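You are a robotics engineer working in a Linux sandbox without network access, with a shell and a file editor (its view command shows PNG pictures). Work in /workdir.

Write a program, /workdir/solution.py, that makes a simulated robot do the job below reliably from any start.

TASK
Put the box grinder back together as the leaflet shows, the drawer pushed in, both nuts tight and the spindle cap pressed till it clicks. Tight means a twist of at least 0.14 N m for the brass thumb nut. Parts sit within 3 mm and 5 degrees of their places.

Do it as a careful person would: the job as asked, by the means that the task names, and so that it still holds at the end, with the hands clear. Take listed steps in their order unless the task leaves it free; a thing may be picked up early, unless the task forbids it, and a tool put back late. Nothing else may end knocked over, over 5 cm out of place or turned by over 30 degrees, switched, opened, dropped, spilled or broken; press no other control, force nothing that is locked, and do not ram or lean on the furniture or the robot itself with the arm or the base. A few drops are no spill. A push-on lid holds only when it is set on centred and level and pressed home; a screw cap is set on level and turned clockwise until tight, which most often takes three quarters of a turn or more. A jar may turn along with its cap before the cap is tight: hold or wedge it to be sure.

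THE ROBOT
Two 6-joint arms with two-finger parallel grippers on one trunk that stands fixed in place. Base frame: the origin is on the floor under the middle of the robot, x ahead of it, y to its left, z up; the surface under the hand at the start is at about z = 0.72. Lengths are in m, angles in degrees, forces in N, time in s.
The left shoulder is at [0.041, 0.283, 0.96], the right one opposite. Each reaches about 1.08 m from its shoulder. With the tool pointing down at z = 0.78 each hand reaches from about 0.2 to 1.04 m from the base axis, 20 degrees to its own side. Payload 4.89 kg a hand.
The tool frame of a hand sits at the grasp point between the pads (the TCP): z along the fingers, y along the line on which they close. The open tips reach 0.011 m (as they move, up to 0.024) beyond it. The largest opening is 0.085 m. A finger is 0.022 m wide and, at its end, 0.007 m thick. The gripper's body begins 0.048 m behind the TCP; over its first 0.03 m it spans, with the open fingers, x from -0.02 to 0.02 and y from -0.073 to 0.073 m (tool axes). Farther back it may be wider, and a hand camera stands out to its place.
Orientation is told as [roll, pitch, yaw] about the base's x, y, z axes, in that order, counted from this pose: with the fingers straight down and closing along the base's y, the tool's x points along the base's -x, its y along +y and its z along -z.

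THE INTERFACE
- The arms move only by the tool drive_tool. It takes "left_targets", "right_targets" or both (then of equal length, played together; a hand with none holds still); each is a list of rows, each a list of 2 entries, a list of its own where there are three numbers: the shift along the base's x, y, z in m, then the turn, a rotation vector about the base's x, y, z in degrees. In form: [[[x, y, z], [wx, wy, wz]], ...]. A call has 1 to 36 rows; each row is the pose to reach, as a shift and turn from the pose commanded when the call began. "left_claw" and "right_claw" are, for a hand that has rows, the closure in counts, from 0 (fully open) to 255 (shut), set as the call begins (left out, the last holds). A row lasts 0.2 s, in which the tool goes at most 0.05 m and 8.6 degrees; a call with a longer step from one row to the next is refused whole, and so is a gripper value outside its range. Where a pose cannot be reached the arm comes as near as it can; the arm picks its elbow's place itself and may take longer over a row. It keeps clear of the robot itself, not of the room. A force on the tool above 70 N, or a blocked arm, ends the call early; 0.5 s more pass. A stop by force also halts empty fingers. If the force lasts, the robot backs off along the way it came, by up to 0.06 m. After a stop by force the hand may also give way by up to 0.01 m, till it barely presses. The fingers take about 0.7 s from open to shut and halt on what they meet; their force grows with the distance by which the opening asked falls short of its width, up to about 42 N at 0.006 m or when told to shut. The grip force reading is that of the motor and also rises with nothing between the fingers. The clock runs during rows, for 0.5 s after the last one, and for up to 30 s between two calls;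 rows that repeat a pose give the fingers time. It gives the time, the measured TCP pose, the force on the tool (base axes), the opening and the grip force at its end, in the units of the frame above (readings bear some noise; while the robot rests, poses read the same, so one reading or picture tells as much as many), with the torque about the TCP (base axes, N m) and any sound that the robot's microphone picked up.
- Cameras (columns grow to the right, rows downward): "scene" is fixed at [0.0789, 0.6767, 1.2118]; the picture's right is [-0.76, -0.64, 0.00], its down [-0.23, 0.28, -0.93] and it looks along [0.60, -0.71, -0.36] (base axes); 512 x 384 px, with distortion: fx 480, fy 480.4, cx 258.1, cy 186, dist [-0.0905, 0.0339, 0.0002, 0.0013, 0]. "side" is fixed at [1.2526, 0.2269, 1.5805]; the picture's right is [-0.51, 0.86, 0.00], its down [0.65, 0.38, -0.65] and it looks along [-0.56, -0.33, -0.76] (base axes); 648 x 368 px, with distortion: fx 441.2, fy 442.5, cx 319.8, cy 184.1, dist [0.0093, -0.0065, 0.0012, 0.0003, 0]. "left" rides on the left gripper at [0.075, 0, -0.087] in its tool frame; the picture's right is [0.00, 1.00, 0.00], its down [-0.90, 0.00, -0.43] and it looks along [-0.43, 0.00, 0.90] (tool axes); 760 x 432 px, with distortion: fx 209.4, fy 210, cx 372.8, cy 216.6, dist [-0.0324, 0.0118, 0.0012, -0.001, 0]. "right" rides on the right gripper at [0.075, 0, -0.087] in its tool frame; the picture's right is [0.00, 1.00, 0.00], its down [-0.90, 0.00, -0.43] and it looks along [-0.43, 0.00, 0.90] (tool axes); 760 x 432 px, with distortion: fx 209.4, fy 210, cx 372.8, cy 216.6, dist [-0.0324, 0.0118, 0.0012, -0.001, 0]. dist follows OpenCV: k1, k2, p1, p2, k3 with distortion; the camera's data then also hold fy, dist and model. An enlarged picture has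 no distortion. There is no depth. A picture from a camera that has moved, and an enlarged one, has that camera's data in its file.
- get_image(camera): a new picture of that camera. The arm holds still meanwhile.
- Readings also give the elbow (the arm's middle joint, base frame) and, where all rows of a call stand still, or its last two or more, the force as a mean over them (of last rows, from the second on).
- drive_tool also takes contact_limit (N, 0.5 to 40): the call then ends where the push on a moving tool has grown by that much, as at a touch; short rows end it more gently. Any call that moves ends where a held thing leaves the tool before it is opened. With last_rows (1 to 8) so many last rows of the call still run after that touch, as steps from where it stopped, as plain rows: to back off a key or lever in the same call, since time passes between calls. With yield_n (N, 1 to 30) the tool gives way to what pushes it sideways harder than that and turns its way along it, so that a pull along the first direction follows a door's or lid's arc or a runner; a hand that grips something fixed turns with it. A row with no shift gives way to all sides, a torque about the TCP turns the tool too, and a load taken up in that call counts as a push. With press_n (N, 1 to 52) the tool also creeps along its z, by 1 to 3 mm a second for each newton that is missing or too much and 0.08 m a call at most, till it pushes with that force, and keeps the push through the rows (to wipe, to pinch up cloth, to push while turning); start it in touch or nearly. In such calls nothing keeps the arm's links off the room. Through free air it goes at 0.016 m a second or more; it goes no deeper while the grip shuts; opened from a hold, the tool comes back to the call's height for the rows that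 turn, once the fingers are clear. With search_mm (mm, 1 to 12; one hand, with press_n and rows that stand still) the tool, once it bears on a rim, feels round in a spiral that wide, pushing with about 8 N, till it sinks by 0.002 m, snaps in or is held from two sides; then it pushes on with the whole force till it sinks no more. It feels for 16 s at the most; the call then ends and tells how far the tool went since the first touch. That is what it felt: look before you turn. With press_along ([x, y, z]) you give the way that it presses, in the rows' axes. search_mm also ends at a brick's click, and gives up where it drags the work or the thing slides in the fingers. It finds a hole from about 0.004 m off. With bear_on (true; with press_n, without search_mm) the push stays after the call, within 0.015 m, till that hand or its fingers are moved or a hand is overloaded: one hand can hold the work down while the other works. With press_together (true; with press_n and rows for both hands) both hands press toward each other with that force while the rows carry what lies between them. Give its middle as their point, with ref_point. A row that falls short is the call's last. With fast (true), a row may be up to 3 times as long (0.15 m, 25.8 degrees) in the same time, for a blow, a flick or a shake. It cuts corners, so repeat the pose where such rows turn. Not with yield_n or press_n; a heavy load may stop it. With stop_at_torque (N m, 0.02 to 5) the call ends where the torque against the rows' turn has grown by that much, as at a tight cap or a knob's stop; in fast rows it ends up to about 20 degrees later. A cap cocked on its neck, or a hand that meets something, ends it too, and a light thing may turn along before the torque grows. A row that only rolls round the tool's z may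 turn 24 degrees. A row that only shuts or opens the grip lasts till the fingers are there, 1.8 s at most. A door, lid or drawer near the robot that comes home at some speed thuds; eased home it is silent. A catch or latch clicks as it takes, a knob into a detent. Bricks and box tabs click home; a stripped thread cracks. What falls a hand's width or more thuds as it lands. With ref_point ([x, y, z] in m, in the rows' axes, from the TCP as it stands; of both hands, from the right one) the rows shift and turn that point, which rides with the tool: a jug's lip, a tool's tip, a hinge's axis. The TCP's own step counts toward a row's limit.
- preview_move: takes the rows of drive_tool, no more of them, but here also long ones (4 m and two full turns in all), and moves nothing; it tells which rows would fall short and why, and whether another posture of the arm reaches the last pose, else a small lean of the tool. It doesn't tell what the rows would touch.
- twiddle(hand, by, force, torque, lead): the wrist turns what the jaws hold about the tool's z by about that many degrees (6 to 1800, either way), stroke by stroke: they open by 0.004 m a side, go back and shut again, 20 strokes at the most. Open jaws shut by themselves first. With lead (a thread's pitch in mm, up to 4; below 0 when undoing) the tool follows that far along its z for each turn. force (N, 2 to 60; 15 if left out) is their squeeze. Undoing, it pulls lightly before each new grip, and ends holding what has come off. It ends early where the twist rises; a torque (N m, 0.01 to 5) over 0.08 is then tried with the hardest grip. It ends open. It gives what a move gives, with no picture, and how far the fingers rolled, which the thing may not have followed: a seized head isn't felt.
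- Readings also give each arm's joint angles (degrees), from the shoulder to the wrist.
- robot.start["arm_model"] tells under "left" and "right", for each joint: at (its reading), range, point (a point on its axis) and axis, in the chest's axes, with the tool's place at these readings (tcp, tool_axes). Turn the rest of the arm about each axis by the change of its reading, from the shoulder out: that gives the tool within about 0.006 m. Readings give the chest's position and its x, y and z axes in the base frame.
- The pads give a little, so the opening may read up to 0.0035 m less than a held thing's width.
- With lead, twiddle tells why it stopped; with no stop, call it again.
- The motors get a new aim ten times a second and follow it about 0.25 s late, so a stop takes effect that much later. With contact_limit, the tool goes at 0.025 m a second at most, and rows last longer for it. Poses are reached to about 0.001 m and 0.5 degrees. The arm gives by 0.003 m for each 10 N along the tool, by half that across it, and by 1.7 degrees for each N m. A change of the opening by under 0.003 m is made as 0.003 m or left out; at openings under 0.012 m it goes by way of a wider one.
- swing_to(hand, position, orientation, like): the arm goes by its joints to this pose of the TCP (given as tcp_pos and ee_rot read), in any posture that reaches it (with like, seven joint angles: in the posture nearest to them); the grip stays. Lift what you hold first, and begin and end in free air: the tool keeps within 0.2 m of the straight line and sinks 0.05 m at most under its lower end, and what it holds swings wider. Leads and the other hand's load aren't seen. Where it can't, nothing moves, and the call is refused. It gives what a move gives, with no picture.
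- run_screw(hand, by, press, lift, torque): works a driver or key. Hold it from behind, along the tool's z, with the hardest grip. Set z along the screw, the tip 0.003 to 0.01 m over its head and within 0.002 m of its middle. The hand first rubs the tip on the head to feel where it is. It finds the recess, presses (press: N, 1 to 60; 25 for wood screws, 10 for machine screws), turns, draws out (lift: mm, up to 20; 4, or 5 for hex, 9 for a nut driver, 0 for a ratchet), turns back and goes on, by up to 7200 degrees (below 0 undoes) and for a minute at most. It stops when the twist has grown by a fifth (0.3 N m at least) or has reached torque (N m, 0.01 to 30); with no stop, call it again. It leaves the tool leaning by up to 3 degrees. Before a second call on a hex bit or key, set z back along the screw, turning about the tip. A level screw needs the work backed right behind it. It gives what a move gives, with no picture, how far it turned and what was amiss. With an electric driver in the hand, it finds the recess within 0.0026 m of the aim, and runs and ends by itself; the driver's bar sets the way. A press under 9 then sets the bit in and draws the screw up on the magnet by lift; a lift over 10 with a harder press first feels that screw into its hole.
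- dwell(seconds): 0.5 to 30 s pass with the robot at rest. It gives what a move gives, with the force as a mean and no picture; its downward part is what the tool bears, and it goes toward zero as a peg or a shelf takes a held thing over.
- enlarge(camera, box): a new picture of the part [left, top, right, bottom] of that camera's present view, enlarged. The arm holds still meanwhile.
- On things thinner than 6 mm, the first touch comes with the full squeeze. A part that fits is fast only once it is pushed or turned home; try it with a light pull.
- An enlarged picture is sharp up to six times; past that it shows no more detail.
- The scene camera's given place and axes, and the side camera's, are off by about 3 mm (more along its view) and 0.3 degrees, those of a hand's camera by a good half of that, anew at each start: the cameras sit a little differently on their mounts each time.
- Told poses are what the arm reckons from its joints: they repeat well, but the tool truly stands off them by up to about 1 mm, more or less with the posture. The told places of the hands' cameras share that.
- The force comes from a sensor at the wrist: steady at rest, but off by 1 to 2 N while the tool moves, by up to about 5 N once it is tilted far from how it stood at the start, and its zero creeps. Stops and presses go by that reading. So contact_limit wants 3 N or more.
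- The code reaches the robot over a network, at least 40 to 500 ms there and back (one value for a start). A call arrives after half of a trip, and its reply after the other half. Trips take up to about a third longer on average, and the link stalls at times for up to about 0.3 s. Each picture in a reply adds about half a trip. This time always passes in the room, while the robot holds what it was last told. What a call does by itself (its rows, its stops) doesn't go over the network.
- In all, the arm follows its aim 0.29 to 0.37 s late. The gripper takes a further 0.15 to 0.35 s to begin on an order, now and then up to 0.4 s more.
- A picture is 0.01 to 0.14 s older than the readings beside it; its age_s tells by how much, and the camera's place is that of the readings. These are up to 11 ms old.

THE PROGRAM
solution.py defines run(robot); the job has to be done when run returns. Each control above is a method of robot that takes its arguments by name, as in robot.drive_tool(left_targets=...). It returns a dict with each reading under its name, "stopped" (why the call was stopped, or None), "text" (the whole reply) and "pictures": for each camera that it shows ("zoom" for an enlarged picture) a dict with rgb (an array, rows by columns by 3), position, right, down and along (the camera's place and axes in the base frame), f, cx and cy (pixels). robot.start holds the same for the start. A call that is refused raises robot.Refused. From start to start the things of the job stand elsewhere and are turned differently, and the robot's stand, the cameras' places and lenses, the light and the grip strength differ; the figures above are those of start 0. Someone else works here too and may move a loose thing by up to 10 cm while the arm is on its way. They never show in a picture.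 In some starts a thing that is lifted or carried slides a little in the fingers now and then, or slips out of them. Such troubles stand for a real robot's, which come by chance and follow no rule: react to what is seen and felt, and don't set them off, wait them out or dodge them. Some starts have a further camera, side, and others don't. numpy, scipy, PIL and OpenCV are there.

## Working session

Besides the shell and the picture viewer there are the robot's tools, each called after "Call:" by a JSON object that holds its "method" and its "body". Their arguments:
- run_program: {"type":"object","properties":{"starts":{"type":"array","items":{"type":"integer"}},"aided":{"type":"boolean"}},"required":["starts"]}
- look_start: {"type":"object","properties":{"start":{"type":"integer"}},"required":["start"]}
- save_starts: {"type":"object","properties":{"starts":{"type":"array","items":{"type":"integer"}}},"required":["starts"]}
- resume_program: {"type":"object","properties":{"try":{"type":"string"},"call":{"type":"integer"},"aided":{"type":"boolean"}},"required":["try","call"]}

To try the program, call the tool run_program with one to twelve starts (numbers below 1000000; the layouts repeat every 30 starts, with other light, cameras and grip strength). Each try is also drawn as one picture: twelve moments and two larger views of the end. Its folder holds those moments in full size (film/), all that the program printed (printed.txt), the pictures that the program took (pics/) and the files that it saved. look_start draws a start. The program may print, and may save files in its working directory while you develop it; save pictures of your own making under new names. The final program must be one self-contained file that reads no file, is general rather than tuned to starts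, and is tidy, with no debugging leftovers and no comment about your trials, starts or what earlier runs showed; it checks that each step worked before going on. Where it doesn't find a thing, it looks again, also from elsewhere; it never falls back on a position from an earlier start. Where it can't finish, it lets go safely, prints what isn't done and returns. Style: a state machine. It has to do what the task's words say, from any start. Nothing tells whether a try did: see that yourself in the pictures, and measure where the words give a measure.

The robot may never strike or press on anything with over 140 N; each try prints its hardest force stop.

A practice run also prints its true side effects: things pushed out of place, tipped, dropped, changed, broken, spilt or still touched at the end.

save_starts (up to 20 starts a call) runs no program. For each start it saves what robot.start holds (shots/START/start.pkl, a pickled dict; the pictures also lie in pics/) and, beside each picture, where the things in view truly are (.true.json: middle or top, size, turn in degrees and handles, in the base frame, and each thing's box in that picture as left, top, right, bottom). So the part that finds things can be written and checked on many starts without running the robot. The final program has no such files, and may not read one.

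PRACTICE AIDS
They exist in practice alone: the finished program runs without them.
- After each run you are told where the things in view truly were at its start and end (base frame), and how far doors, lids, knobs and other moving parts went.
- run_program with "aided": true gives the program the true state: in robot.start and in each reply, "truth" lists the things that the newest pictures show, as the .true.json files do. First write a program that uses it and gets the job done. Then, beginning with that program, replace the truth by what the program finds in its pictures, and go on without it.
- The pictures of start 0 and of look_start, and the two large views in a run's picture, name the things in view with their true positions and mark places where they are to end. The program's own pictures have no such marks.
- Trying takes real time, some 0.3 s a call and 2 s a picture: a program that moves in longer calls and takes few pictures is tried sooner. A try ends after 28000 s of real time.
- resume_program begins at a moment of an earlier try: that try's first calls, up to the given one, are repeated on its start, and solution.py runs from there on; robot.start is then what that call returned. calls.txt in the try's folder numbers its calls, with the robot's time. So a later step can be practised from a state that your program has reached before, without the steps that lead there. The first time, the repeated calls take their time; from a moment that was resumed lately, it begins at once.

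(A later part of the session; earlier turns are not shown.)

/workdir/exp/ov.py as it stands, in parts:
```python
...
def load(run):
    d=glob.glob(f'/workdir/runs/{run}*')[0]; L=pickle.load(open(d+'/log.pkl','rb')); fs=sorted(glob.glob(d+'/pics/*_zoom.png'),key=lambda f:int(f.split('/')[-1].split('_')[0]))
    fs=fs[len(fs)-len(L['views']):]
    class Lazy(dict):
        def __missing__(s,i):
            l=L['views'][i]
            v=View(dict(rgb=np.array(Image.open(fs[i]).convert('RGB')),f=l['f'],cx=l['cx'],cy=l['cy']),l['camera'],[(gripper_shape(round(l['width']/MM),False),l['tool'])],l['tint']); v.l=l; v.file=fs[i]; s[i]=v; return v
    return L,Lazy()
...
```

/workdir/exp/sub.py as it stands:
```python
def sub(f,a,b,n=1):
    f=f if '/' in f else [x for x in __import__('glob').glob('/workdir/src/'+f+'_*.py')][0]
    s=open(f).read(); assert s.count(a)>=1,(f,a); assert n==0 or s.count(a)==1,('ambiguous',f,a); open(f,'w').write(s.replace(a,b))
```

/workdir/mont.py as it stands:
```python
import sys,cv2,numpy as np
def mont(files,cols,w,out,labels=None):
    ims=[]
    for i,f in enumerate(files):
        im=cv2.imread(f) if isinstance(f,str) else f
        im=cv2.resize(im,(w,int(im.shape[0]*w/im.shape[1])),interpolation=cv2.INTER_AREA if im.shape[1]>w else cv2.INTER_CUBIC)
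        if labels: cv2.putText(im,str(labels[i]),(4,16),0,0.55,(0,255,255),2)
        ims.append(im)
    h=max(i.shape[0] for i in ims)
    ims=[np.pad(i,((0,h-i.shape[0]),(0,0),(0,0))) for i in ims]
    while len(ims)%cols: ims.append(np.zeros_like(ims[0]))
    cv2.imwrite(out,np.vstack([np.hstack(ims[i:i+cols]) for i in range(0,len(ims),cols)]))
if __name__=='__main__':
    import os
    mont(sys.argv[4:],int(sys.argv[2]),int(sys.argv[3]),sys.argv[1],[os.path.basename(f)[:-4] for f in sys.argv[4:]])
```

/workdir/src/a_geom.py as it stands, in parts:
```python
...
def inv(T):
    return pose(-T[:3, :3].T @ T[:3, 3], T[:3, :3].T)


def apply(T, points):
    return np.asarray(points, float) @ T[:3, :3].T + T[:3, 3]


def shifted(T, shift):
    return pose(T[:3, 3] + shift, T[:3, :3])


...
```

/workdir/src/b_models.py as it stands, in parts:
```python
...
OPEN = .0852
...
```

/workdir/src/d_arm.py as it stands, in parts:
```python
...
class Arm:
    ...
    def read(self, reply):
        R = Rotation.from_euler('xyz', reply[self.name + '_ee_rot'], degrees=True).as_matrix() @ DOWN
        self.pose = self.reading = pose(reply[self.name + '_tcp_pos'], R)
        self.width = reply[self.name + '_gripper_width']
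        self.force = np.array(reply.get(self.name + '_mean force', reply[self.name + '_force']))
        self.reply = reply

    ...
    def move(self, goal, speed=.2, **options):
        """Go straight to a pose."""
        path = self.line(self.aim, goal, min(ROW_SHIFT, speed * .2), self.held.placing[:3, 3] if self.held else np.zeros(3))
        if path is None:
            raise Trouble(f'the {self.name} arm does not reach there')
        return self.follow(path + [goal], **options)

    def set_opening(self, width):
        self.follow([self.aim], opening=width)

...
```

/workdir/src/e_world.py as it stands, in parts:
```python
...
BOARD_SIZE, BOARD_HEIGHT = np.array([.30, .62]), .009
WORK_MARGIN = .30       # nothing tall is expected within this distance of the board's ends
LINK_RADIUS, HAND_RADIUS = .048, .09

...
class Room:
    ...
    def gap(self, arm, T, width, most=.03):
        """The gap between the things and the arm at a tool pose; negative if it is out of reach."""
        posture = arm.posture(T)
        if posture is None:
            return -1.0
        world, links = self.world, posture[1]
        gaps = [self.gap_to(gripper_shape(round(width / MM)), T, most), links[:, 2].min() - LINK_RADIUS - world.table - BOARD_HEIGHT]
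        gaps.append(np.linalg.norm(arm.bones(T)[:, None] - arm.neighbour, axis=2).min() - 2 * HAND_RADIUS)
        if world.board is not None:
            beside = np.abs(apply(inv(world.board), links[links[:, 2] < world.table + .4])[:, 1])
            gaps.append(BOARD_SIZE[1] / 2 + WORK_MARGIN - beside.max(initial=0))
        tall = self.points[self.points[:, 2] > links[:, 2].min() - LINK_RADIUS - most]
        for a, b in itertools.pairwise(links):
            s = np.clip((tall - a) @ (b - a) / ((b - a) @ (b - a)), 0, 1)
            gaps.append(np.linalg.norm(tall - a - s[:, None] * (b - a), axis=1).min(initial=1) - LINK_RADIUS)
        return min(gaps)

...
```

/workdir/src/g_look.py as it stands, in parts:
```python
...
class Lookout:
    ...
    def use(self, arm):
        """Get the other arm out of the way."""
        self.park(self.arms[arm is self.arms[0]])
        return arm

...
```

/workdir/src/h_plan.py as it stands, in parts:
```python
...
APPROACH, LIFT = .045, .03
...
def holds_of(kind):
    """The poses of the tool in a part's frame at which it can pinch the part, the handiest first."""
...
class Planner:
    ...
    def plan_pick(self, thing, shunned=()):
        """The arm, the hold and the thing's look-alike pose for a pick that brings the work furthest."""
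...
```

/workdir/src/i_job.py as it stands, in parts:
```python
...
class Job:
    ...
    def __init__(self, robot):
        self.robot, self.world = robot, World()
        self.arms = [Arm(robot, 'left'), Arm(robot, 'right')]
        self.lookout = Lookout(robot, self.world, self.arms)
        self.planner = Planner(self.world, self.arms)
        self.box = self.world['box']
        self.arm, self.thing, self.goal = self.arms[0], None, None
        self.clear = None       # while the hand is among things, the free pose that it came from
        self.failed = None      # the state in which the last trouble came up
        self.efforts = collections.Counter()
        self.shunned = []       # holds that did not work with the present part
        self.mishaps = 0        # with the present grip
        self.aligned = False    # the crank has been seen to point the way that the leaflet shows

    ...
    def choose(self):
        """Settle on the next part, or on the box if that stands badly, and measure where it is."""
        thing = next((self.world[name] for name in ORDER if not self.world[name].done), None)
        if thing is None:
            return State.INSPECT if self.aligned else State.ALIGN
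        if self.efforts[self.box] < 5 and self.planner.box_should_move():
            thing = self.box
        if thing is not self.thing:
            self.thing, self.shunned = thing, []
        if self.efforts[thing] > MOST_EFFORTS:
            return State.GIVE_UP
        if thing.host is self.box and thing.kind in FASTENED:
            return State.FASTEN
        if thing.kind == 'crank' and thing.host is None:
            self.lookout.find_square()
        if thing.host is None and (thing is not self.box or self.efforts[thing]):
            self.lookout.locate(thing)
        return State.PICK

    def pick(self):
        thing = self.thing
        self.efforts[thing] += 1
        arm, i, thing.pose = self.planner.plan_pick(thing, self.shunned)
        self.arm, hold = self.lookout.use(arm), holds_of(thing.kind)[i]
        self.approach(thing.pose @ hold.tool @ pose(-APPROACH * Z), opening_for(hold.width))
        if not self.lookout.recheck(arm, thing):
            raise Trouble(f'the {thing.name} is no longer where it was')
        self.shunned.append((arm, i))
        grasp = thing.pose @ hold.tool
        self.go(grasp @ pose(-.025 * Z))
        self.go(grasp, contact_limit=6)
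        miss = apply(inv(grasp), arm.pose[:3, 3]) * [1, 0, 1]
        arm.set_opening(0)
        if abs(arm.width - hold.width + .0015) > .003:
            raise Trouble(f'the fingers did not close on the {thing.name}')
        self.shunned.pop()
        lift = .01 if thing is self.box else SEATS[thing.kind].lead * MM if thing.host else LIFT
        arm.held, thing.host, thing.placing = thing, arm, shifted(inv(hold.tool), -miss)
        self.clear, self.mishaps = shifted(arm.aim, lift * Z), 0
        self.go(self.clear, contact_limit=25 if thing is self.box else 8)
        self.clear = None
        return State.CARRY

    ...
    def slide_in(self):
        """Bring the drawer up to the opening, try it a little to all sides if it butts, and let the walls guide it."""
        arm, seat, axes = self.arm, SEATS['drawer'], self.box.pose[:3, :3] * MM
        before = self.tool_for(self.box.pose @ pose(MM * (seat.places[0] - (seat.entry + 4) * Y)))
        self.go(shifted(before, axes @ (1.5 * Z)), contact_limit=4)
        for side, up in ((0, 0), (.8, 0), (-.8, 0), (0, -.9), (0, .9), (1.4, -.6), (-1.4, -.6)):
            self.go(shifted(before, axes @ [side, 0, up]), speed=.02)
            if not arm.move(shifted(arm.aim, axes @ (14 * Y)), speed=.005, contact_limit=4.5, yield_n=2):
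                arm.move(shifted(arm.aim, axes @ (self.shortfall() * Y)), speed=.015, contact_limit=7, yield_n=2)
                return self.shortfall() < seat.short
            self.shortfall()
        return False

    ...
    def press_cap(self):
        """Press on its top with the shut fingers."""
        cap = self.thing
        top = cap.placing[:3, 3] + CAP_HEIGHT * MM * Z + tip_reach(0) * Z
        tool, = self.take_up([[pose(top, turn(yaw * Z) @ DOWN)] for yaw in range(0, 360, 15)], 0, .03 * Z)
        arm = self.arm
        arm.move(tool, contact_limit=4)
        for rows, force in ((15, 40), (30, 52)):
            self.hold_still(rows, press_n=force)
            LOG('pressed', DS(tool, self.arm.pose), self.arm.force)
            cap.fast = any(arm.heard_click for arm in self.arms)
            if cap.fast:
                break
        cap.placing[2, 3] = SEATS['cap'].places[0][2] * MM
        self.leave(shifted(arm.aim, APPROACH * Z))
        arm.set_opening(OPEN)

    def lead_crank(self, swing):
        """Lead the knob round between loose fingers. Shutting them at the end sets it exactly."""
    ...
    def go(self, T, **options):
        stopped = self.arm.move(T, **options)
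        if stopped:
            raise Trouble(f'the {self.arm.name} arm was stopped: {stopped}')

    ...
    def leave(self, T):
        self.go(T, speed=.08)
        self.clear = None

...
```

```bash
cd /workdir; cat tab.txt | cut -c1-260 | head -40; ls runs | tail -30
```

```text
== 0 [0.5929, 0.2095, 1.0252] [0.6623, -0.2488, 1.0388] [0.0002, 0.0, 0.9601] ['scene', 'right', 'left', 'side'] [0.0789 0.6767 1.2118]
   brass thumb nut [0.672, -0.263, 0.736] [0.022, 0.022, 0.014] -78.0 0 [0.729, 0.743] 
   brass thumb nut [0.677, -0.199, 0.736] [0.022, 0.022, 0.014] 132.0 0 [0.729, 0.743] 
   burr ring [0.555, 0.205, 0.735] [0.052, 0.04, 0.02] -66.0 16 [0.717, 0.753] 
   burr spindle [0.878, -0.105, 0.764] [0.024, 0.024, 0.087] 61.0 0 [0.72, 0.807] 
   grey work board [0.715, 0.03, 0.73] [0.62, 0.3, 0.02] -90.0 0 [0.72, 0.74] 
   grinder box [0.677, -0.042, 0.775] [0.124, 0.124, 0.093] -23.0 0 [0.729, 0.822] 
   grinder crank [0.873, -0.304, 0.732] [0.092, 0.022, 0.031] 73.0 79 [0.718, 0.747] 
   grinder hopper [0.775, 0.275, 0.751] [0.158, 0.076, 0.044] 0.0 0 [0.729, 0.773] 
   grounds drawer [0.554, -0.185, 0.749] [0.084, 0.113, 0.045] -88.0 10 [0.717, 0.782] 
   leaflet [0.995, -0.35, 0.853] [0.42, 0.193, 0.265] -90.0 0 [0.72, 0.985] 
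   spindle cap [0.784, -0.273, 0.737] [0.018, 0.018, 0.016] 165.0 0 [0.729, 0.744] 
== 1 [0.5369, 0.161, 1.066] [0.546, -0.2522, 1.0221] [-0.0, 0.0, 0.96] ['scene', 'right', 'left', 'side'] [ 0.042  -0.7981  1.1276]
   brass thumb nut [0.727, -0.292, 0.736] [0.022, 0.022, 0.014] 176.0 0 [0.729, 0.743] 
   brass thumb nut [0.757, -0.232, 0.736] [0.022, 0.022, 0.014] 124.0 0 [0.729, 0.743] 
   burr ring [0.698, 0.229, 0.739] [0.052, 0.04, 0.02] 70.0 0 [0.729, 0.749] 
   burr spindle [0.908, -0.205, 0.772] [0.024, 0.024, 0.087] 37.0 0 [0.729, 0.816] 
   grinder box [0.732, -0.114, 0.775] [0.124, 0.124, 0.093] 172.0 0 [0.729, 0.822] 
   grinder crank [0.796, -0.339, 0.744] [0.092, 0.022, 0.031] 147.0 0 [0.729, 0.76] 
   grinder hopper [0.883, 0.209, 0.751] [0.158, 0.076, 0.044] -1.0 0 [0.729, 0.773] 
   grounds drawer [0.662, 0.035, 0.75] [0.084, 0.113, 0.045] -11.0 9 [0.719, 0.78] 
   spindle cap [0.877, -0.337, 0.737] [0.018, 0.018, 0.016] 86.0 0 [0.729, 0.744] 
== 2 [0.6325, 0.2268, 1.0835] [0.5899, -0.3053, 1.1068] [0.0001, -0.0002, 0.9601] ['scene', 'right', 'left', 'side'] [0.0556 0.5259 1.173 ]
   blue shorts [0.876, 0.383, 0.752] None None None None {'corners': [[1.004, 0.347, 0.74], [0.937, 0.506, 0.73], [0.749, 0.413, 0.728], [0.814, 0.281, 0.747]], 'top_z': 0.831, 'own_corners': [[0.863, 0.337, 0.721], [0.989, 0.349, 0.721], [0.994, 0.457, 0.726]
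   brass thumb nut [0.66, -0.357, 0.736] [0.022, 0.022, 0.014] 65.0 0 [0.729, 0.743] 
   brass thumb nut [0.733, -0.387, 0.73] [0.022, 0.022, 0.014] 156.0 47 [0.714, 0.746] 
   burr ring [0.631, 0.083, 0.739] [0.052, 0.04, 0.02] -99.0 0 [0.729, 0.749] 
   burr spindle [0.942, -0.16, 0.764] [0.024, 0.024, 0.087] 156.0 0 [0.72, 0.807] 
   grinder box [0.773, 0.013, 0.775] [0.124, 0.124, 0.093] 173.0 0 [0.729, 0.822] 
   grinder crank [0.871, -0.351, 0.744] [0.092, 0.022, 0.031] -106.0 0 [0.729, 0.76] 
   grinder hopper [0.825, 0.175, 0.751] [0.158, 0.076, 0.044] 0.0 0 [0.729, 0.773] 
   grounds drawer [0.725, -0.219, 0.751] [0.084, 0.113, 0.045] 168.0 0 [0.729, 0.774] 
   spindle cap [0.802, -0.36, 0.737] [0.018, 0.018, 0.016] 143.0 0 [0.729, 0.744] 
== 3 [0.5431, 0.1425, 1.0421] [0.5132, -0.2244, 1.0877] [-0.0001, 0.0001, 0.9599] ['scene', 'right', 'left', 'side'] [0.0763 0.6669 1.0779]
   brass thumb nut [0.72, -0.337, 0.727] [0.022, 0.022, 0.014] 77.0 0 [0.72, 0.734] 
   brass thumb nut [0.807, -0.323, 0.727] [0.022, 0.022, 0.014] -179.0 0 [0.72, 0.734] 
   burr ring [0.611, 0.133, 0.737] [0.052, 0.04, 0.02] 45.0 20 [0.717, 0.757] 
   burr spindle [0.944, 0.024, 0.764] [0.024, 0.024, 0.087] 5.0 0 [0.72, 0.807] 
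   grey work board [0.765, 0.03, 0.73] [0.62, 0.3, 0.02] -90.0 0 [0.72, 0.74] 
   grinder box [0.689, -0.013, 0.775] [0.124, 0.124, 0.093] 77.0 0 [0.729, 0.822] 
023_start38
024_start32
025_start32
026_start32
027_start30
027_start38
027_start49
027_start53
028_start61
028_start63
028_start66
028_start70
028_start71
028_start72
028_start73
028_start74
028_start75
028_start80
029_start71
030_start76
030_start77
030_start78
030_start81
030_start82
030_start84
030_start85
030_start86
030_start87
030_start88
030_start89
```

```bash
cd /workdir && cat exp/dev.py exp/t_job.py exp/pl.py exp/sub.py; cat build.sh
```

```text
# ---- development tracing (never part of the final program)
from types import SimpleNamespace as _NS
import resource,pickle,time as _t,traceback
np.set_printoptions(precision=2,suppress=True,linewidth=200)
_LOG=open('log.txt','w'); _VIEWS=[]; _FITS=[]; _CLK=[0.]; _CALLS=[0]; _T0=_t.time()
def LOG(*a): print(f'[{_CLK[0]:.0f}s c{_CALLS[0]} v{len(_VIEWS)}]',*a,file=_LOG,flush=True)
def PS(T): return 'None' if T is None else f'({T[0,3]*1e3:.1f} {T[1,3]*1e3:.1f} {T[2,3]*1e3:.1f} y{heading(T[:3,0]):.1f} t{angle(T[:3,2],Z):.1f})'
def DS(A,B): return f'd{(B-A)[:3,3]*1e3} r{turn_of(B[:3,:3]@A[:3,:3].T)}'
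def after(cls,name,pre=None):
    def deco(f):
        old=getattr(cls,name)
        def new(self,*a,**k):
            p=pre(self,*a,**k) if pre else None
            r=old(self,*a,**k); f(self,r,p,*a,**k); return r
        new.__name__=name; setattr(cls,name,new)
    return deco
class Spy:
    def __init__(s,r): s._r=r; s.start=r.start; s.Refused=r.Refused
    def __getattr__(s,n):
        def f(**k):
            r=getattr(s._r,n)(**k); _CALLS[0]+=1; _CLK[0]=r.get('time_s',_CLK[0])
            if n not in('enlarge','drive_tool') or r['stopped'] or 'sound' in r['text'].lower() or 'press_n' in k:
                LOG('   ',n,{a:b for a,b in k.items() if 'targets' not in a and 'along' not in a},'|',' / '.join(l.split('; the commanded')[0] for l in r['text'].splitlines() if not l.startswith(('left_','right_','chest','time_s')) and 'joints allow' not in l).replace('the force on the tool changed by as much as was asked','touch'))
            tr=r.get('truth') or []
            if isinstance(tr,dict): tr=tr.get('things',[])
            for t in tr:
                c=np.array(t.get('centre',t.get('top',(0,0,0)))); L=_TRUE.setdefault(t['name'],[])
                if not any(np.linalg.norm(c-p)<.0035 for p in L[-3 if 'nut' in t['name'] else -1:]):
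                    held=[a.held.kind for a in _ARMS if a.held]
                    if L and _CLK[0]>1 and any(k in t['name'] for k in SEATS) | ('grinder' in t['name']) and not any(h in t['name'] for h in held) and 'box' not in held: LOG('      TRUE',t['name'],(c*1e3).round(),t.get('yaw'),t.get('tilt'))
                    L.append(c)
            return r
        return f
_TRUE={}; _ARMS=[]
@after(Arm,'picture')
def _(arm,v,p,*a,**k): v.id=len(_VIEWS); _VIEWS.append((_NS(id=v.id,f=v.f,centre=v.centre,camera=v.camera,arm=arm),arm.name,arm.pose.copy(),arm.width))
_KIND={id(s):k for k,s in SHAPES.items()}
def MARK(tag,thing,T,views,world): _FITS.append((tag,thing.kind,T.copy(),[v.id for v in views],[(_KIND[id(s)],P.copy()) for s,P in world.solids([thing])]))
@after(Finder,'search')
def _(F,r,p,thing,views,spot,spread):
    if len(views)<4: LOG('  search',thing.name,f'{r[0]:.2f}',PS(r[1])); MARK(f'search {r[0]:.2f}',thing,r[1],views,F.world)
@after(Finder,'candidates')
def _(F,r,p,thing,*a,**k): LOG('  cand',thing.name,[round(m,2) for m,T in r],PS(r[0][1]) if r else '')
@after(Finder,'surroundings')
def _(F,r,p,views): LOG('  board',PS(F.world.board),'leaflet',PS(F.world['leaflet'].pose),len(F.world.clutter))
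_agree=agreement; _AG=[]
def agreement(*a,**k): r=_agree(*a,**k); _AG.append(round(r,2)); return r
@after(Lookout,'refit',lambda L,thing,*a,**k:thing.pose.copy())
def _(L,r,p,thing,guesses,views,doubt,reach,shape=None,*a,**k):
    m=max(_AG[-len(guesses):]); LOG('  refit',thing.name,r,m,DS(p,thing.pose) if thing.host is None else PS(thing.placing)); MARK(f'refit {m}',thing,thing.pose,views,L.world)
    if shape: _FITS[-1]=(_FITS[-1][0],'square',*_FITS[-1][2:])
@after(Lookout,'check_grip',lambda L,arm,**k:arm.held.placing.copy())
def _(L,r,p,arm,**k): LOG('  grip',arm.held.name,_AG[-13:-11]+[max(_AG[-11:])] if arm.held.kind=='ring' else _AG[-2:],DS(p,arm.held.placing),f'w{arm.width*1e3:.1f}'); MARK(f'grip {_AG[-2:]}',arm.held,arm.held.pose,[_VIEWS[-1][0]],L.world)
_es=edge_support
def edge_support(shape,*a,**k):
    r=_es(shape,*a,**k)
    if shape is SHAPES['doorway']: LOG('  doorway',len(r),r.mean().round(2) if len(r) else '')
    return r
def DUMP(world):
    pickle.dump(dict(views=[dict(f=v.f,cx=v.centre[0],cy=v.centre[1],camera=v.camera,tint=v.arm.tint,hand=h,tool=T,width=w) for v,h,T,w in _VIEWS],fits=_FITS,
        board=world.board,table=world.table,clutter=world.clutter,poses={n:t.pose for n,t in world.things.items()}),open('log.pkl','wb'))
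_SNAP={}
def snapshot(job,state):
    W=job.world; nm=lambda o: None if o is None else o.name
    return pickle.dumps(dict(state=state,things={n:(t.placing,nm(t.host),t.fast,t.done) for n,t in W.things.items()},world=(W.table,W.board,W.clutter),
        arms=[(a.aim,a.pose,a.told_mounts,a.mount,a.tint,nm(a.held),a.heard_click) for a in job.arms],surveys=job.lookout.surveys,
        job=(nm(job.arm),nm(job.thing),job.goal and (nm(job.goal.host),job.goal.placing,job.goal.out),job.clear,job.failed and job.failed.name,{nm(k):v for k,v in job.efforts.items()},job.mishaps,job.aligned)))
def restore(job,S):
    W=job.world; by={**W.things,**{a.name:a for a in job.arms},None:None}
    for n,(p,h,f,d) in S['things'].items(): t=W[n]; t.placing,t.host,t.fast,t.done=p,by[h],f,d
    W.table,W.board,W.clutter=S['world']; job.lookout.surveys=S['surveys']
    for a,v in zip(job.arms,S['arms']): a.aim,a.pose,a.told_mounts,a.mount,a.tint,h,a.heard_click=v; a.held=by[h]
    arm,thing,goal,job.clear,failed,eff,job.mishaps,job.aligned=S['job']
    job.arm,job.thing,job.goal,job.failed=by[arm],by[thing],goal and Goal(by[goal[0]],*goal[1:]),failed and State[failed]
    job.efforts.update({by[k]:v for k,v in eff.items()})
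for _s in State:
    if _s is not State.END:
        def _w(name):
            old=getattr(Job,name)
            def new(self):
                LOG('##',name,self.thing.name if self.thing else ''); _SNAP[_CALLS[0]]=snapshot(self,name)
                try: return old(self)
                except Exception as e: LOG('!! ',type(e).__name__,e); raise
            setattr(Job,name,new)
        _w(_s.name.lower())
@after(Planner,'plan_pick')
def _(P,r,p,thing,*a): h=holds_of(thing.kind)[r[1]]; LOG('  pick',r[0].name,r[1],f'c{h.cost:.1f} lean {angle(h.tool[:3,2],-Z):.0f} tilt {angle((r[2]@h.tool)[:3,2],-Z):.0f}',PS(r[2]))
@after(Planner,'plan_place')
def _(P,g,p,arm,*a,**k): LOG('  place','seat' if g.host else 'rest',PS(g.placing),f'c{g.cost:.1f}')
RESUME=None
def run(robot):
    robot=Spy(robot); now=robot.start
    if RESUME:
        D=pickle.load(open(f'/workdir/runs/{RESUME[0]}/snap.pkl','rb')); robot.start=D['start']; _CALLS[0]=RESUME[1]
    job=Job(robot); _SNAP['start']={k:v if k!='pictures' else {n:v[n] for n in('left','right')} for k,v in robot.start.items()}
    if RESUME:
        S=pickle.loads(D[RESUME[1]])
        for a in job.arms: a.read(now)
        restore(job,S); real=Job.survey
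        def once(self): Job.survey=real; return State[S['state'].upper()]
        Job.survey=once
    _ARMS.extend(job.arms)
    try: job.run()
    except Exception: LOG(traceback.format_exc()); raise
    finally: DUMP(job.world); pickle.dump(_SNAP,open('snap.pkl','wb')); LOG('real',round(_t.time()-_T0),'MB',resource.getrusage(0).ru_maxrss>>10)
# offline planner test on dumped worlds
import sys,time; runs=sys.argv[1:]; exec(open('/workdir/exp/ov.py').read().split("if __name__")[0])
def PS(T): return f'({T[0,3]*1e3:.0f} {T[1,3]*1e3:.0f} {T[2,3]*1e3:.1f} y{heading(T[:3,0]):.0f} t{angle(T[:3,2],Z):.0f})'
class R: pass
for run in runs:
    L,V=load(run); W=world_of(L); r=R(); r.start=pickle.load(open(f'/workdir/shots/{int(run.split("start")[1])%30}/start.pkl','rb'))
    if run.endswith('55'): W['box'].pose=W['box'].pose@pose(R=turn(180*Z))
    arms=[Arm(r,'left'),Arm(r,'right')]; P=Planner(W,arms); print('==',run,'box',PS(W['box'].pose),'suits',(not P.box_should_move()))
    for name in (['box'] if not (not P.box_should_move()) else [])+['drawer','ring','spindle','hopper','first nut','second nut','crank','cap']:
        t=W[name]
        for k in range(4):
            t0=time.time()
            try:
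                arm,i,T=P.plan_pick(t); h=holds_of(t.kind)[i]; t.pose=T; arm.pose=T@h.tool; arm.width=h.width; tp=angle(arm.pose[:3,2],-Z); t.attach(arm); arm.held=t
                g=P.plan_place(arm)
            except Trouble as e: print('   !!',e); break
            arm.pose=g.pose()@h.tool
            print(f'{name:10s} {PS(T):32s} {arm.name:5s} hold {i:3d} c{h.cost:.1f} lean {angle(h.tool[:3,2],-Z):.0f} tilt {tp:.0f}->{angle(arm.pose[:3,2],-Z):.0f}','seat' if g.host else 'rest',PS(g.placing),f'c{g.cost:.1f} {time.time()-t0:.1f}s')
            t.attach(g.host); arm.held=None
            if name=='drawer' and g.host: t.placing=pose(np.array(SEATS['drawer'].places[0])*MM)
            if g.host or name=='box': t.done=name!='box'; break
            t.pose=W.resting(t.shape,t.pose)
def sub(f,a,b,n=1):
    f=f if '/' in f else [x for x in __import__('glob').glob('/workdir/src/'+f+'_*.py')][0]
    s=open(f).read(); assert s.count(a)>=1,(f,a); assert n==0 or s.count(a)==1,('ambiguous',f,a); open(f,'w').write(s.replace(a,b))
#!/bin/bash
# usage: build.sh [extra files]  -> solution.py
cd /workdir; cat src/[a-z]_*.py "$@" > solution.py; python3 -c "import ast;ast.parse(open('solution.py').read())"
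```

```bash
cd /workdir && ls shots/25/pics shots/1/pics; python3 mont.py v/m.png 3 512 shots/25/pics/*scene.png shots/1/pics/*scene.png shots/2/pics/*scene.png shots/6/pics/*scene.png shots/12/pics/*scene.png shots/17/pics/*scene.png shots/21/pics/*scene.png shots/28/pics/*scene.png shots/9/pics/*scene.png; python3 - <<'E'
import json,glob,collections
names=collections.Counter()
for s in range(30):
    seen={}
    for f in glob.glob(f'/workdir/shots/{s}/pics/*.true.json'):
        d=json.load(open(f)); d=d if isinstance(d,list) else d.get('things',d)
        for t in d: seen[t['name']]=t
    for n in seen: names[n]+=1
    print(s,{n:(t.get('centre') or t.get('top'),t.get('size')) for n,t in seen.items() if not any(k in n for k in('grinder','burr','nut','drawer','cap','leaflet','shorts'))})
print(names)
E
```

```text
shots/1/pics:
000_left.json
000_left.png
000_left.true.json
000_right.json
000_right.png
000_right.true.json
000_scene.json
000_scene.png
000_scene.true.json
000_side.json
000_side.png
000_side.true.json

shots/25/pics:
000_left.json
000_left.png
000_left.true.json
000_right.json
000_right.png
000_right.true.json
000_scene.json
000_scene.png
000_scene.true.json
000_side.json
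000_side.png
000_side.true.json
0 {'grey work board': ([0.715, 0.03, 0.73], [0.62, 0.3, 0.02])}
1 {}
2 {}
3 {'grey work board': ([0.765, 0.03, 0.73], [0.62, 0.3, 0.02])}
4 {}
5 {}
6 {'grey work board': ([0.765, -0.07, 0.73], [0.62, 0.3, 0.02])}
7 {}
8 {}
9 {'sandwich press switch': ([0.67, -0.809, 0.928], None)}
10 {'grey work board': ([0.815, -0.12, 0.73], [0.62, 0.3, 0.02])}
11 {'sandwich press switch': ([0.72, -0.709, 0.928], None)}
12 {'grey work board': ([0.765, 0.08, 0.73], [0.62, 0.3, 0.02]), 'sandwich press switch': ([0.67, -0.659, 0.928], None)}
13 {'grey work board': ([0.865, -0.07, 0.73], [0.62, 0.3, 0.02])}
14 {'grey work board': ([0.748, -0.016, 0.73], [0.62, 0.3, 0.02])}
15 {'sandwich press switch': ([0.62, -0.659, 0.928], None), 'grey work board': ([0.722, 0.09, 0.73], [0.62, 0.3, 0.02])}
16 {'grey work board': ([0.715, 0.097, 0.73], [0.62, 0.3, 0.02])}
17 {'grey work board': ([0.762, 0.083, 0.73], [0.62, 0.3, 0.02])}
18 {}
19 {'grey work board': ([0.765, 0.03, 0.73], [0.62, 0.3, 0.02])}
20 {'grey work board': ([0.765, -0.07, 0.73], [0.62, 0.3, 0.02])}
21 {}
22 {}
23 {'sandwich press switch': ([0.67, -0.809, 0.928], None), 'grey work board': ([0.765, -0.07, 0.73], [0.62, 0.3, 0.02])}
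24 {'grey work board': ([0.765, 0.03, 0.73], [0.62, 0.3, 0.02])}
25 {}
26 {'grey work board': ([0.759, 0.085, 0.73], [0.62, 0.3, 0.02])}
27 {'sandwich press switch': ([0.72, -0.709, 0.928], None)}
28 {'grey work board': ([0.765, -0.02, 0.73], [0.62, 0.3, 0.02]), 'sandwich press switch': ([0.67, -0.759, 0.928], None)}
29 {}
Counter({'grinder box': 30, 'grounds drawer': 30, 'burr ring': 30, 'burr spindle': 30, 'grinder hopper': 30, 'grinder crank': 30, 'brass thumb nut': 30, 'spindle cap': 30, 'grey work board': 16, 'blue shorts': 8, 'sandwich press switch': 7, 'leaflet': 3})
```

View /workdir/v/m.png

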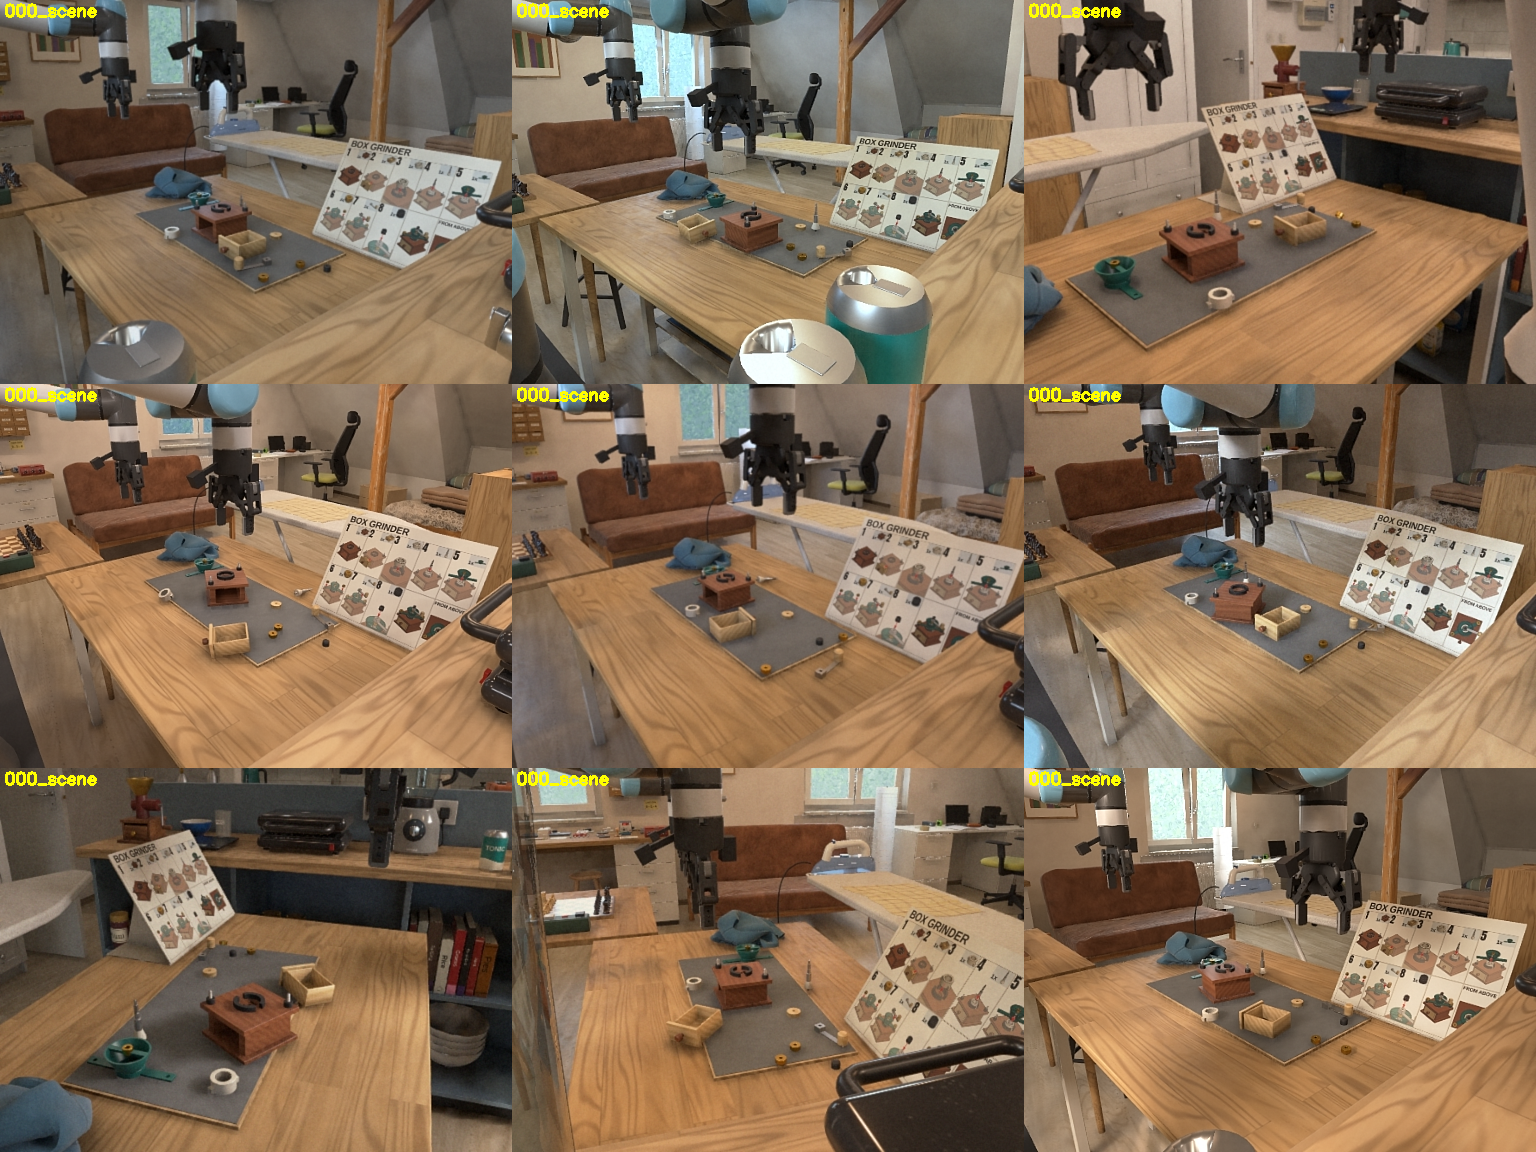

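```bash
cd /workdir && python3 - <<'E'
exec(open('exp/sub.py').read())
sub('e',"""WORK_MARGIN = .30       # nothing tall is expected within this distance of the board's ends
""","""WORK_MARGIN = .30       # the leaflet and the cloth are looked for within this distance of the board
SIDE_ROOM = .26         # the arms keep this near the board's ends, unless they are high enough to clear furniture
FURNITURE_HEIGHT = .22  # over the table
""")
sub('e',"""            beside = np.abs(apply(inv(world.board), links[links[:, 2] < world.table + .4])[:, 1])
            gaps.append(BOARD_SIZE[1] / 2 + WORK_MARGIN - beside.max(initial=0))
""","""            beyond = np.abs(apply(inv(world.board), links)[:, 1]) - BOARD_SIZE[1] / 2
            above = np.maximum(links[:, 2] - LINK_RADIUS - world.table - FURNITURE_HEIGHT, 0)
            gaps.append((SIDE_ROOM + above - beyond).min() - LINK_RADIUS)
""")
sub('i',"""        self.leave(shifted(arm.aim, APPROACH * Z))
        arm.set_opening(OPEN)

    def lead_crank""","""        arm.move(shifted(arm.aim, .02 * Z), speed=.05)      # the arm has given under the push, so this falls short
        self.leave(shifted(tool, APPROACH * Z))
        arm.set_opening(OPEN)

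    def lead_crank""")
sub('i',"self.go(shifted(before, axes @ (1.5 * Z)), contact_limit=4)","self.go(shifted(before, axes @ (1.5 * Z)), contact_limit=6)")
sub('i',"""        self.shunned = []       # holds that did not work with the present part
""","""        self.shunned = []       # holds that did not work, each with the place where the part then was
""")
sub('i',"""        if thing is not self.thing:
            self.thing, self.shunned = thing, []
""","""        self.thing = thing
""")
sub('i',"""        arm, i, thing.pose = self.planner.plan_pick(thing, self.shunned)
        self.arm, hold = self.lookout.use(arm), holds_of(thing.kind)[i]
""","""        shunned = [(arm, i) for arm, i, place in self.shunned if np.linalg.norm(place - thing.middle) < .008]
        arm, i, thing.pose = self.planner.plan_pick(thing, shunned)
        self.shunned.append((arm, i, thing.middle))
        self.arm, hold = self.lookout.use(arm), holds_of(thing.kind)[i]
""")
sub('i',"""        self.shunned.append((arm, i))
        grasp""","""        grasp""")
E
ls runs/030_start86 runs/030_start86/film; cat runs/030_start86/printed.txt; cat src/b_models.py
```

```text
runs/030_start86:
calls.txt
film
film.png
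log.pkl
log.txt
pics
printed.txt
snap.pkl
solution.py

runs/030_start86/film:
00_0s.png
01_56s.png
02_81s.png
03_112s.png
04_143s.png
05_185s.png
06_232s.png
07_291s.png
08_366s.png
09_480s.png
10_595s.png
11_703s.png
pick: the drawer has slipped out of the fingers
fasten: the right arm was stopped: it does not get there
the grinder is together


# ---------------------------------------------------------------- the parts of the grinder

WALNUT, PINE, BLACK, STEEL, WHITE, GREEN, BRASS, GREY, BLUE = range(9)

# mean and spread of each material's log(red / green), log(green / blue) and log(green), against the work board's
COLOURS = np.array([[.36, .24, -.15, .05, .06, .35], [.18, .30, .18, .05, .07, .40], [.01, -.01, -.70, .06, .06, .25],
                    [.03, .04, .15, .06, .07, .45], [.01, .03, .65, .05, .06, .25], [-.58, .06, -.3, .22, .09, .50],
                    [.27, .85, -.05, .10, .24, .70], [.00, .00, -.03, .05, .06, .25], [-.28, -.15, -.1, .09, .07, .40]],
                   np.float32)

BOX_FLOOR, BOX_TOP, BOSS_TOP, STUD_TOP = 9.8, 67.0, 76.9, 93.0      # heights above the box's foot, mm
KNOB_END, CAP_HEIGHT = 57.8, 16.2                                   # from the drawer's and the cap's origin, mm
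STUD = 48.0                                                         # the studs stand at +-(STUD, STUD)


def box_shape():
    s = Shape(3).block(WALNUT, -61.7, 61.7, -61.7, 61.7, 0, BOX_FLOOR).block(WALNUT, -61.7, 61.7, -61.7, 61.7, 57, BOX_TOP)
    s.block(WALNUT, -36.3, 36.3, 36, 51.7, BOX_FLOOR, 57, edges=False).line((-51.7, 51.7, BOX_FLOOR), (51.7, 51.7, BOX_FLOOR))
    s.spacing = 2
    for k in (-1, 1):
        s.block(WALNUT, 36.3 * k, 51.7 * k, -51.7, 51.7, BOX_FLOOR, 57, edges=False)
        corners = [(51.7 * k, 51.7), (51.7 * k, -51.7), (36.3 * k, -51.7), (36.3 * k, 0)]
        for a, b in itertools.pairwise(corners):
            s.line((*a, BOX_FLOOR), (*b, BOX_FLOOR))
            s.line((*a, BOX_FLOOR), (*a, 57), (k * np.sign(abs(a[0]) - 44), np.sign(a[1]), 0))
        s.rod(BLACK, 7.9, BOX_TOP, BOSS_TOP, (k * STUD, k * STUD, 0))
        s.lathe(STEEL, [(0, BOSS_TOP), (3, BOSS_TOP), (3, STUD_TOP - 1), (0, STUD_TOP)], (k * STUD, k * STUD, 0), smooth=(2,))
        s.rectangle(-8.8, 8.8, 6.2 * k, 11.8 * k, BOX_TOP)
    s.circle((0, 0, BOX_TOP), 3.15)
    return s.lathe(BLACK, [(20.55, BOX_TOP), (27.85, BOX_TOP), (27.85, BOSS_TOP), (20.55, BOSS_TOP)], gap=15.3).done()


def drawer_shape():
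    s = Shape(2.5).block(PINE, -41.7, 41.7, -38.7, -31, 0, 44.2)
    for x0, x1, y0, y1, z1 in ((-35, 35, -31, 55, 4), (-35, -30.5, -31, 55, 39), (30.5, 35, -31, 55, 39),
                               (-35, 35, 50.2, 55, 39), (-35, 35, -31, -26, 39)):
        s.block(PINE, x0, x1, y0, y1, 0, z1, edges=False)
    s.rectangle(-35, 35, -31, 54.9, 39).rectangle(-30.5, 30.5, -26, 50.2, 39)
    s.rectangle(-30.3, 30.3, -25.8, 50, 4.2).rectangle(-35.1, 35.1, -31, 55.1, .3)
    for k in (-1, 1):
        s.line((35 * k, 55, 0), (35 * k, 55, 39), (k, 1, 0))
    s.spacing = 1.5
    return s.lathe(WALNUT, [(0, 38.7), (4, 38.7), (4, 46.4), (7.9, 46.4), (7.9, 56), (6, 57.8), (0, 57.8)], (0, 0, 23.5), -Y).done()


def ring_shape():
    s = Shape(2).lathe(WHITE, [(12.9, 0), (20, 0), (20, 19.6), (12.9, 19.6)])
    s.spacing = 1
    return s.block(WHITE, 19.3, 26, -4.65, 4.65, 0, 8.9).block(WHITE, -19.3, -26, -4.65, 4.65, 0, 8.9).done()


def spindle_shape():
    s = Shape(1.5).rod(STEEL, 2.5, 0, 9).lathe(WHITE, [(0, 9), (12.1, 9), (12.1, 11.7), (6.5, 28), (0, 28)], smooth=(2,))
    s.lathe(STEEL, [(0, 28), (6.5, 28), (6.5, 49.8), (3.9, 49.8), (3.9, 62), (0, 62)])
    return s.block(STEEL, -2.82, 2.82, -2.82, 2.82, 62, 77).rod(STEEL, 2.35, 77, 86.5).done()


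def hopper_shape():
    s = Shape(2.5).lathe(GREEN, [(20.3, 0), (24.2, 0), (24.2, 9), (37.5, 37.4), (34.35, 37.4), (20.3, 9)])
    for k in (-1, 1):
        s.block(GREEN, 22.7 * k, 78.4 * k, -8.9, 8.9, 0, 3.1).block(GREEN, 7 * k, 33.5 * k, -5, 5, 32, 37.4)
    s.spacing = 1.5
    s.circle((68, 0, 3.1), 3.45).circle((-68, 0, 3.1), 3.45)
    return s.lathe(BRASS, [(4.25, 32), (8.5, 32), (8.5, 43), (4.25, 43)]).done()


def nut_shape():
    return Shape(1.2).lathe(BRASS, [(3.3, 0), (6.8, 0), (6.8, 4), (11, 4.5), (11, 13.5), (10.5, 14), (3.8, 14), (3.3, 13.5)]).done()


def crank_shape():
    s = Shape(1.5).block(STEEL, -8.9, 8.9, -8.9, 8.9, 0, 13.6).block(STEEL, 8.9, 79.9, -5.9, 5.9, 0, 2.7)
    s.rectangle(-3, 3, -3, 3, 13.6).rectangle(-3, 3, -3, 3, 0, up=-1)
    return s.lathe(PINE, [(0, 5.7), (11, 5.7), (11, 27.8), (8, 30.8), (0, 30.8)], (72, 0, 0)).done()


def cap_shape():
    profile = [(2.6, 0), (9, 0), (9, 9.4), (8.4, 12.5), (4.5, 15.4), (0, 16.2), (0, 9), (2.4, 9)]
    return Shape(1.2).lathe(BLACK, profile, smooth=(4, 7)).done()


def doorway_shape():
    """Just those edges of the box that show where its opening is."""
    s = Shape(1.5).block(WALNUT, -36, 36, -50, 0, 0, 1, edges=False)
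    for x in (-36.2, 36.2):
        s.line((x, -51.8, BOX_FLOOR + 3), (x, -51.8, 50), -Y).line((x, -48, BOX_FLOOR + .1), (x, -20, BOX_FLOOR + .1))
    return s.done()


def square_shape():
    """The top of the spindle, with its square."""
    s = Shape(.5).block(STEEL, -2.82, 2.82, -2.82, 2.82, 62, 77.3)
    return s.lathe(STEEL, [(0, 77), (2.35, 77), (2.35, 86.1), (1.55, 86.9), (0, 86.9)]).done()


def stand_shape():
    return Shape(1.5).lathe(PINE, [(2.9, 0), (16, 0), (16, 10), (2.9, 10)]).done()


def board_shape():
    return Shape(6).block(GREY, -150, 150, -310, 310, -9, 0, edges=False).rectangle(-146.5, 146.5, -306.5, 306.5, 0).done()


def leaflet_shape():
    s = Shape(4).block(WHITE, 0, 70, -210, 210, 0, 297, edges=False).block(WHITE, 0, 170, -210, 210, 0, 160, edges=False)
    for a, b in itertools.pairwise([(0, -210, 297), (0, -210, 0), (0, 210, 0), (0, 210, 297)]):
        s.line(a, b, -X)
    return s.done()


SHAPES = dict(doorway=doorway_shape(), square=square_shape(), stand=stand_shape(), board=board_shape(), leaflet=leaflet_shape(),
              box=box_shape(), drawer=drawer_shape(), ring=ring_shape(), spindle=spindle_shape(),
              hopper=hopper_shape(), nut=nut_shape(), crank=crank_shape(), cap=cap_shape())

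# the ways in which a part can lie: its direction that points up, and after how many degrees of turning it looks the same
RESTS = dict(box=[(Z, 180)], drawer=[(Z, 360)], hopper=[(Z, 180)], stand=[(Z, 0)],
             ring=[(Z, 180), (-Z, 180), (Y, 360)],
             spindle=[(Z, 0), (X - .13 * Z, 360)],
             nut=[(Z, 0), (-Z, 0), (X, 360), (X + Z, 360)],
             crank=[(Z, 360), (Y, 360), (-Y, 360), (.23 * X - Z, 360)],
             cap=[(Z, 0), (-Z, 0), (X, 360)])


# ---------------------------------------------------------------- the gripper, in the tool frame

OPEN = .0852
DOWN = np.diag([-1., 1., -1.])


def tip_reach(width):
    """How far the finger tips reach beyond the TCP at this opening."""
    return np.sqrt(.0575 ** 2 - (width / 2 - .0057) ** 2) - .033


@functools.lru_cache(None)
def gripper_shape(width_mm, with_camera=True):
    h, t = width_mm / 2, tip_reach(width_mm * MM) / MM
    s = Shape()
    for k in (-1, 1):
        for x, y0, y1, z0, z1 in ((11, h, h + 7.3, t - 37.5, t), (7.5, h + 7.3, h + 13.5, t - 37.5, t - 7.5),
                                  (14, h, h + 15, t - 56, t - 37.5), (14, h + 15, h + 31, t - 58, t - 43),
                                  (14, h + 10, 44 + .69 * h, t - 72, t - 58), (14, 30, 63 + .24 * h, -95, t - 72),
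                                  (20, 5, h + 14, -80, t - 56)):
            s.block(BLACK, -x, x, y0 * k, y1 * k, z0, z1, edges=False)
    s.block(BLACK, -20, 20, -38, 38, -100, -48, edges=False).block(BLACK, -30, 30, -38, 38, -100, -80, edges=False)
    if with_camera:
        s.block(BLACK, -38, 38, -38, 38, -205, -100, edges=False).block(BLACK, -56, -30, -20, 20, -140, -84, edges=False)
        s.block(BLACK, 38, 100, -18, 18, -126, -84, edges=False)
    return s.done()


def pads_shape(width):
    """The edges of the finger pads that the hand's own camera sees."""
    h, t = width / 2 / MM, tip_reach(width) / MM
    s = Shape(1.5)
    for k in (-1, 1):
        s.block(BLACK, -10, 10, (h + 1) * k, (h + 6) * k, t - 36, t - 4, edges=False)
        for a, b in (((11, 6.77, -36), (11, 6.77, -6)), ((11, 1.66, -36), (11, 1.66, -6)), ((11, 2.1, -37.05), (11, 6.3, -37.05)),
                     ((11, 2.2, -2.87), (11, 6.3, -2.87)), ((-11, .15, -36), (-11, .15, -7)), ((-5, .15, .53), (5, .15, .53)),
                     ((-11, .2, -36.95), (-11, 1.6, -36.95))):
            s.line(*((np.array([a, b]) + [-.35, h, t]) * [1, k, 1]), X)
    return s.done()
```

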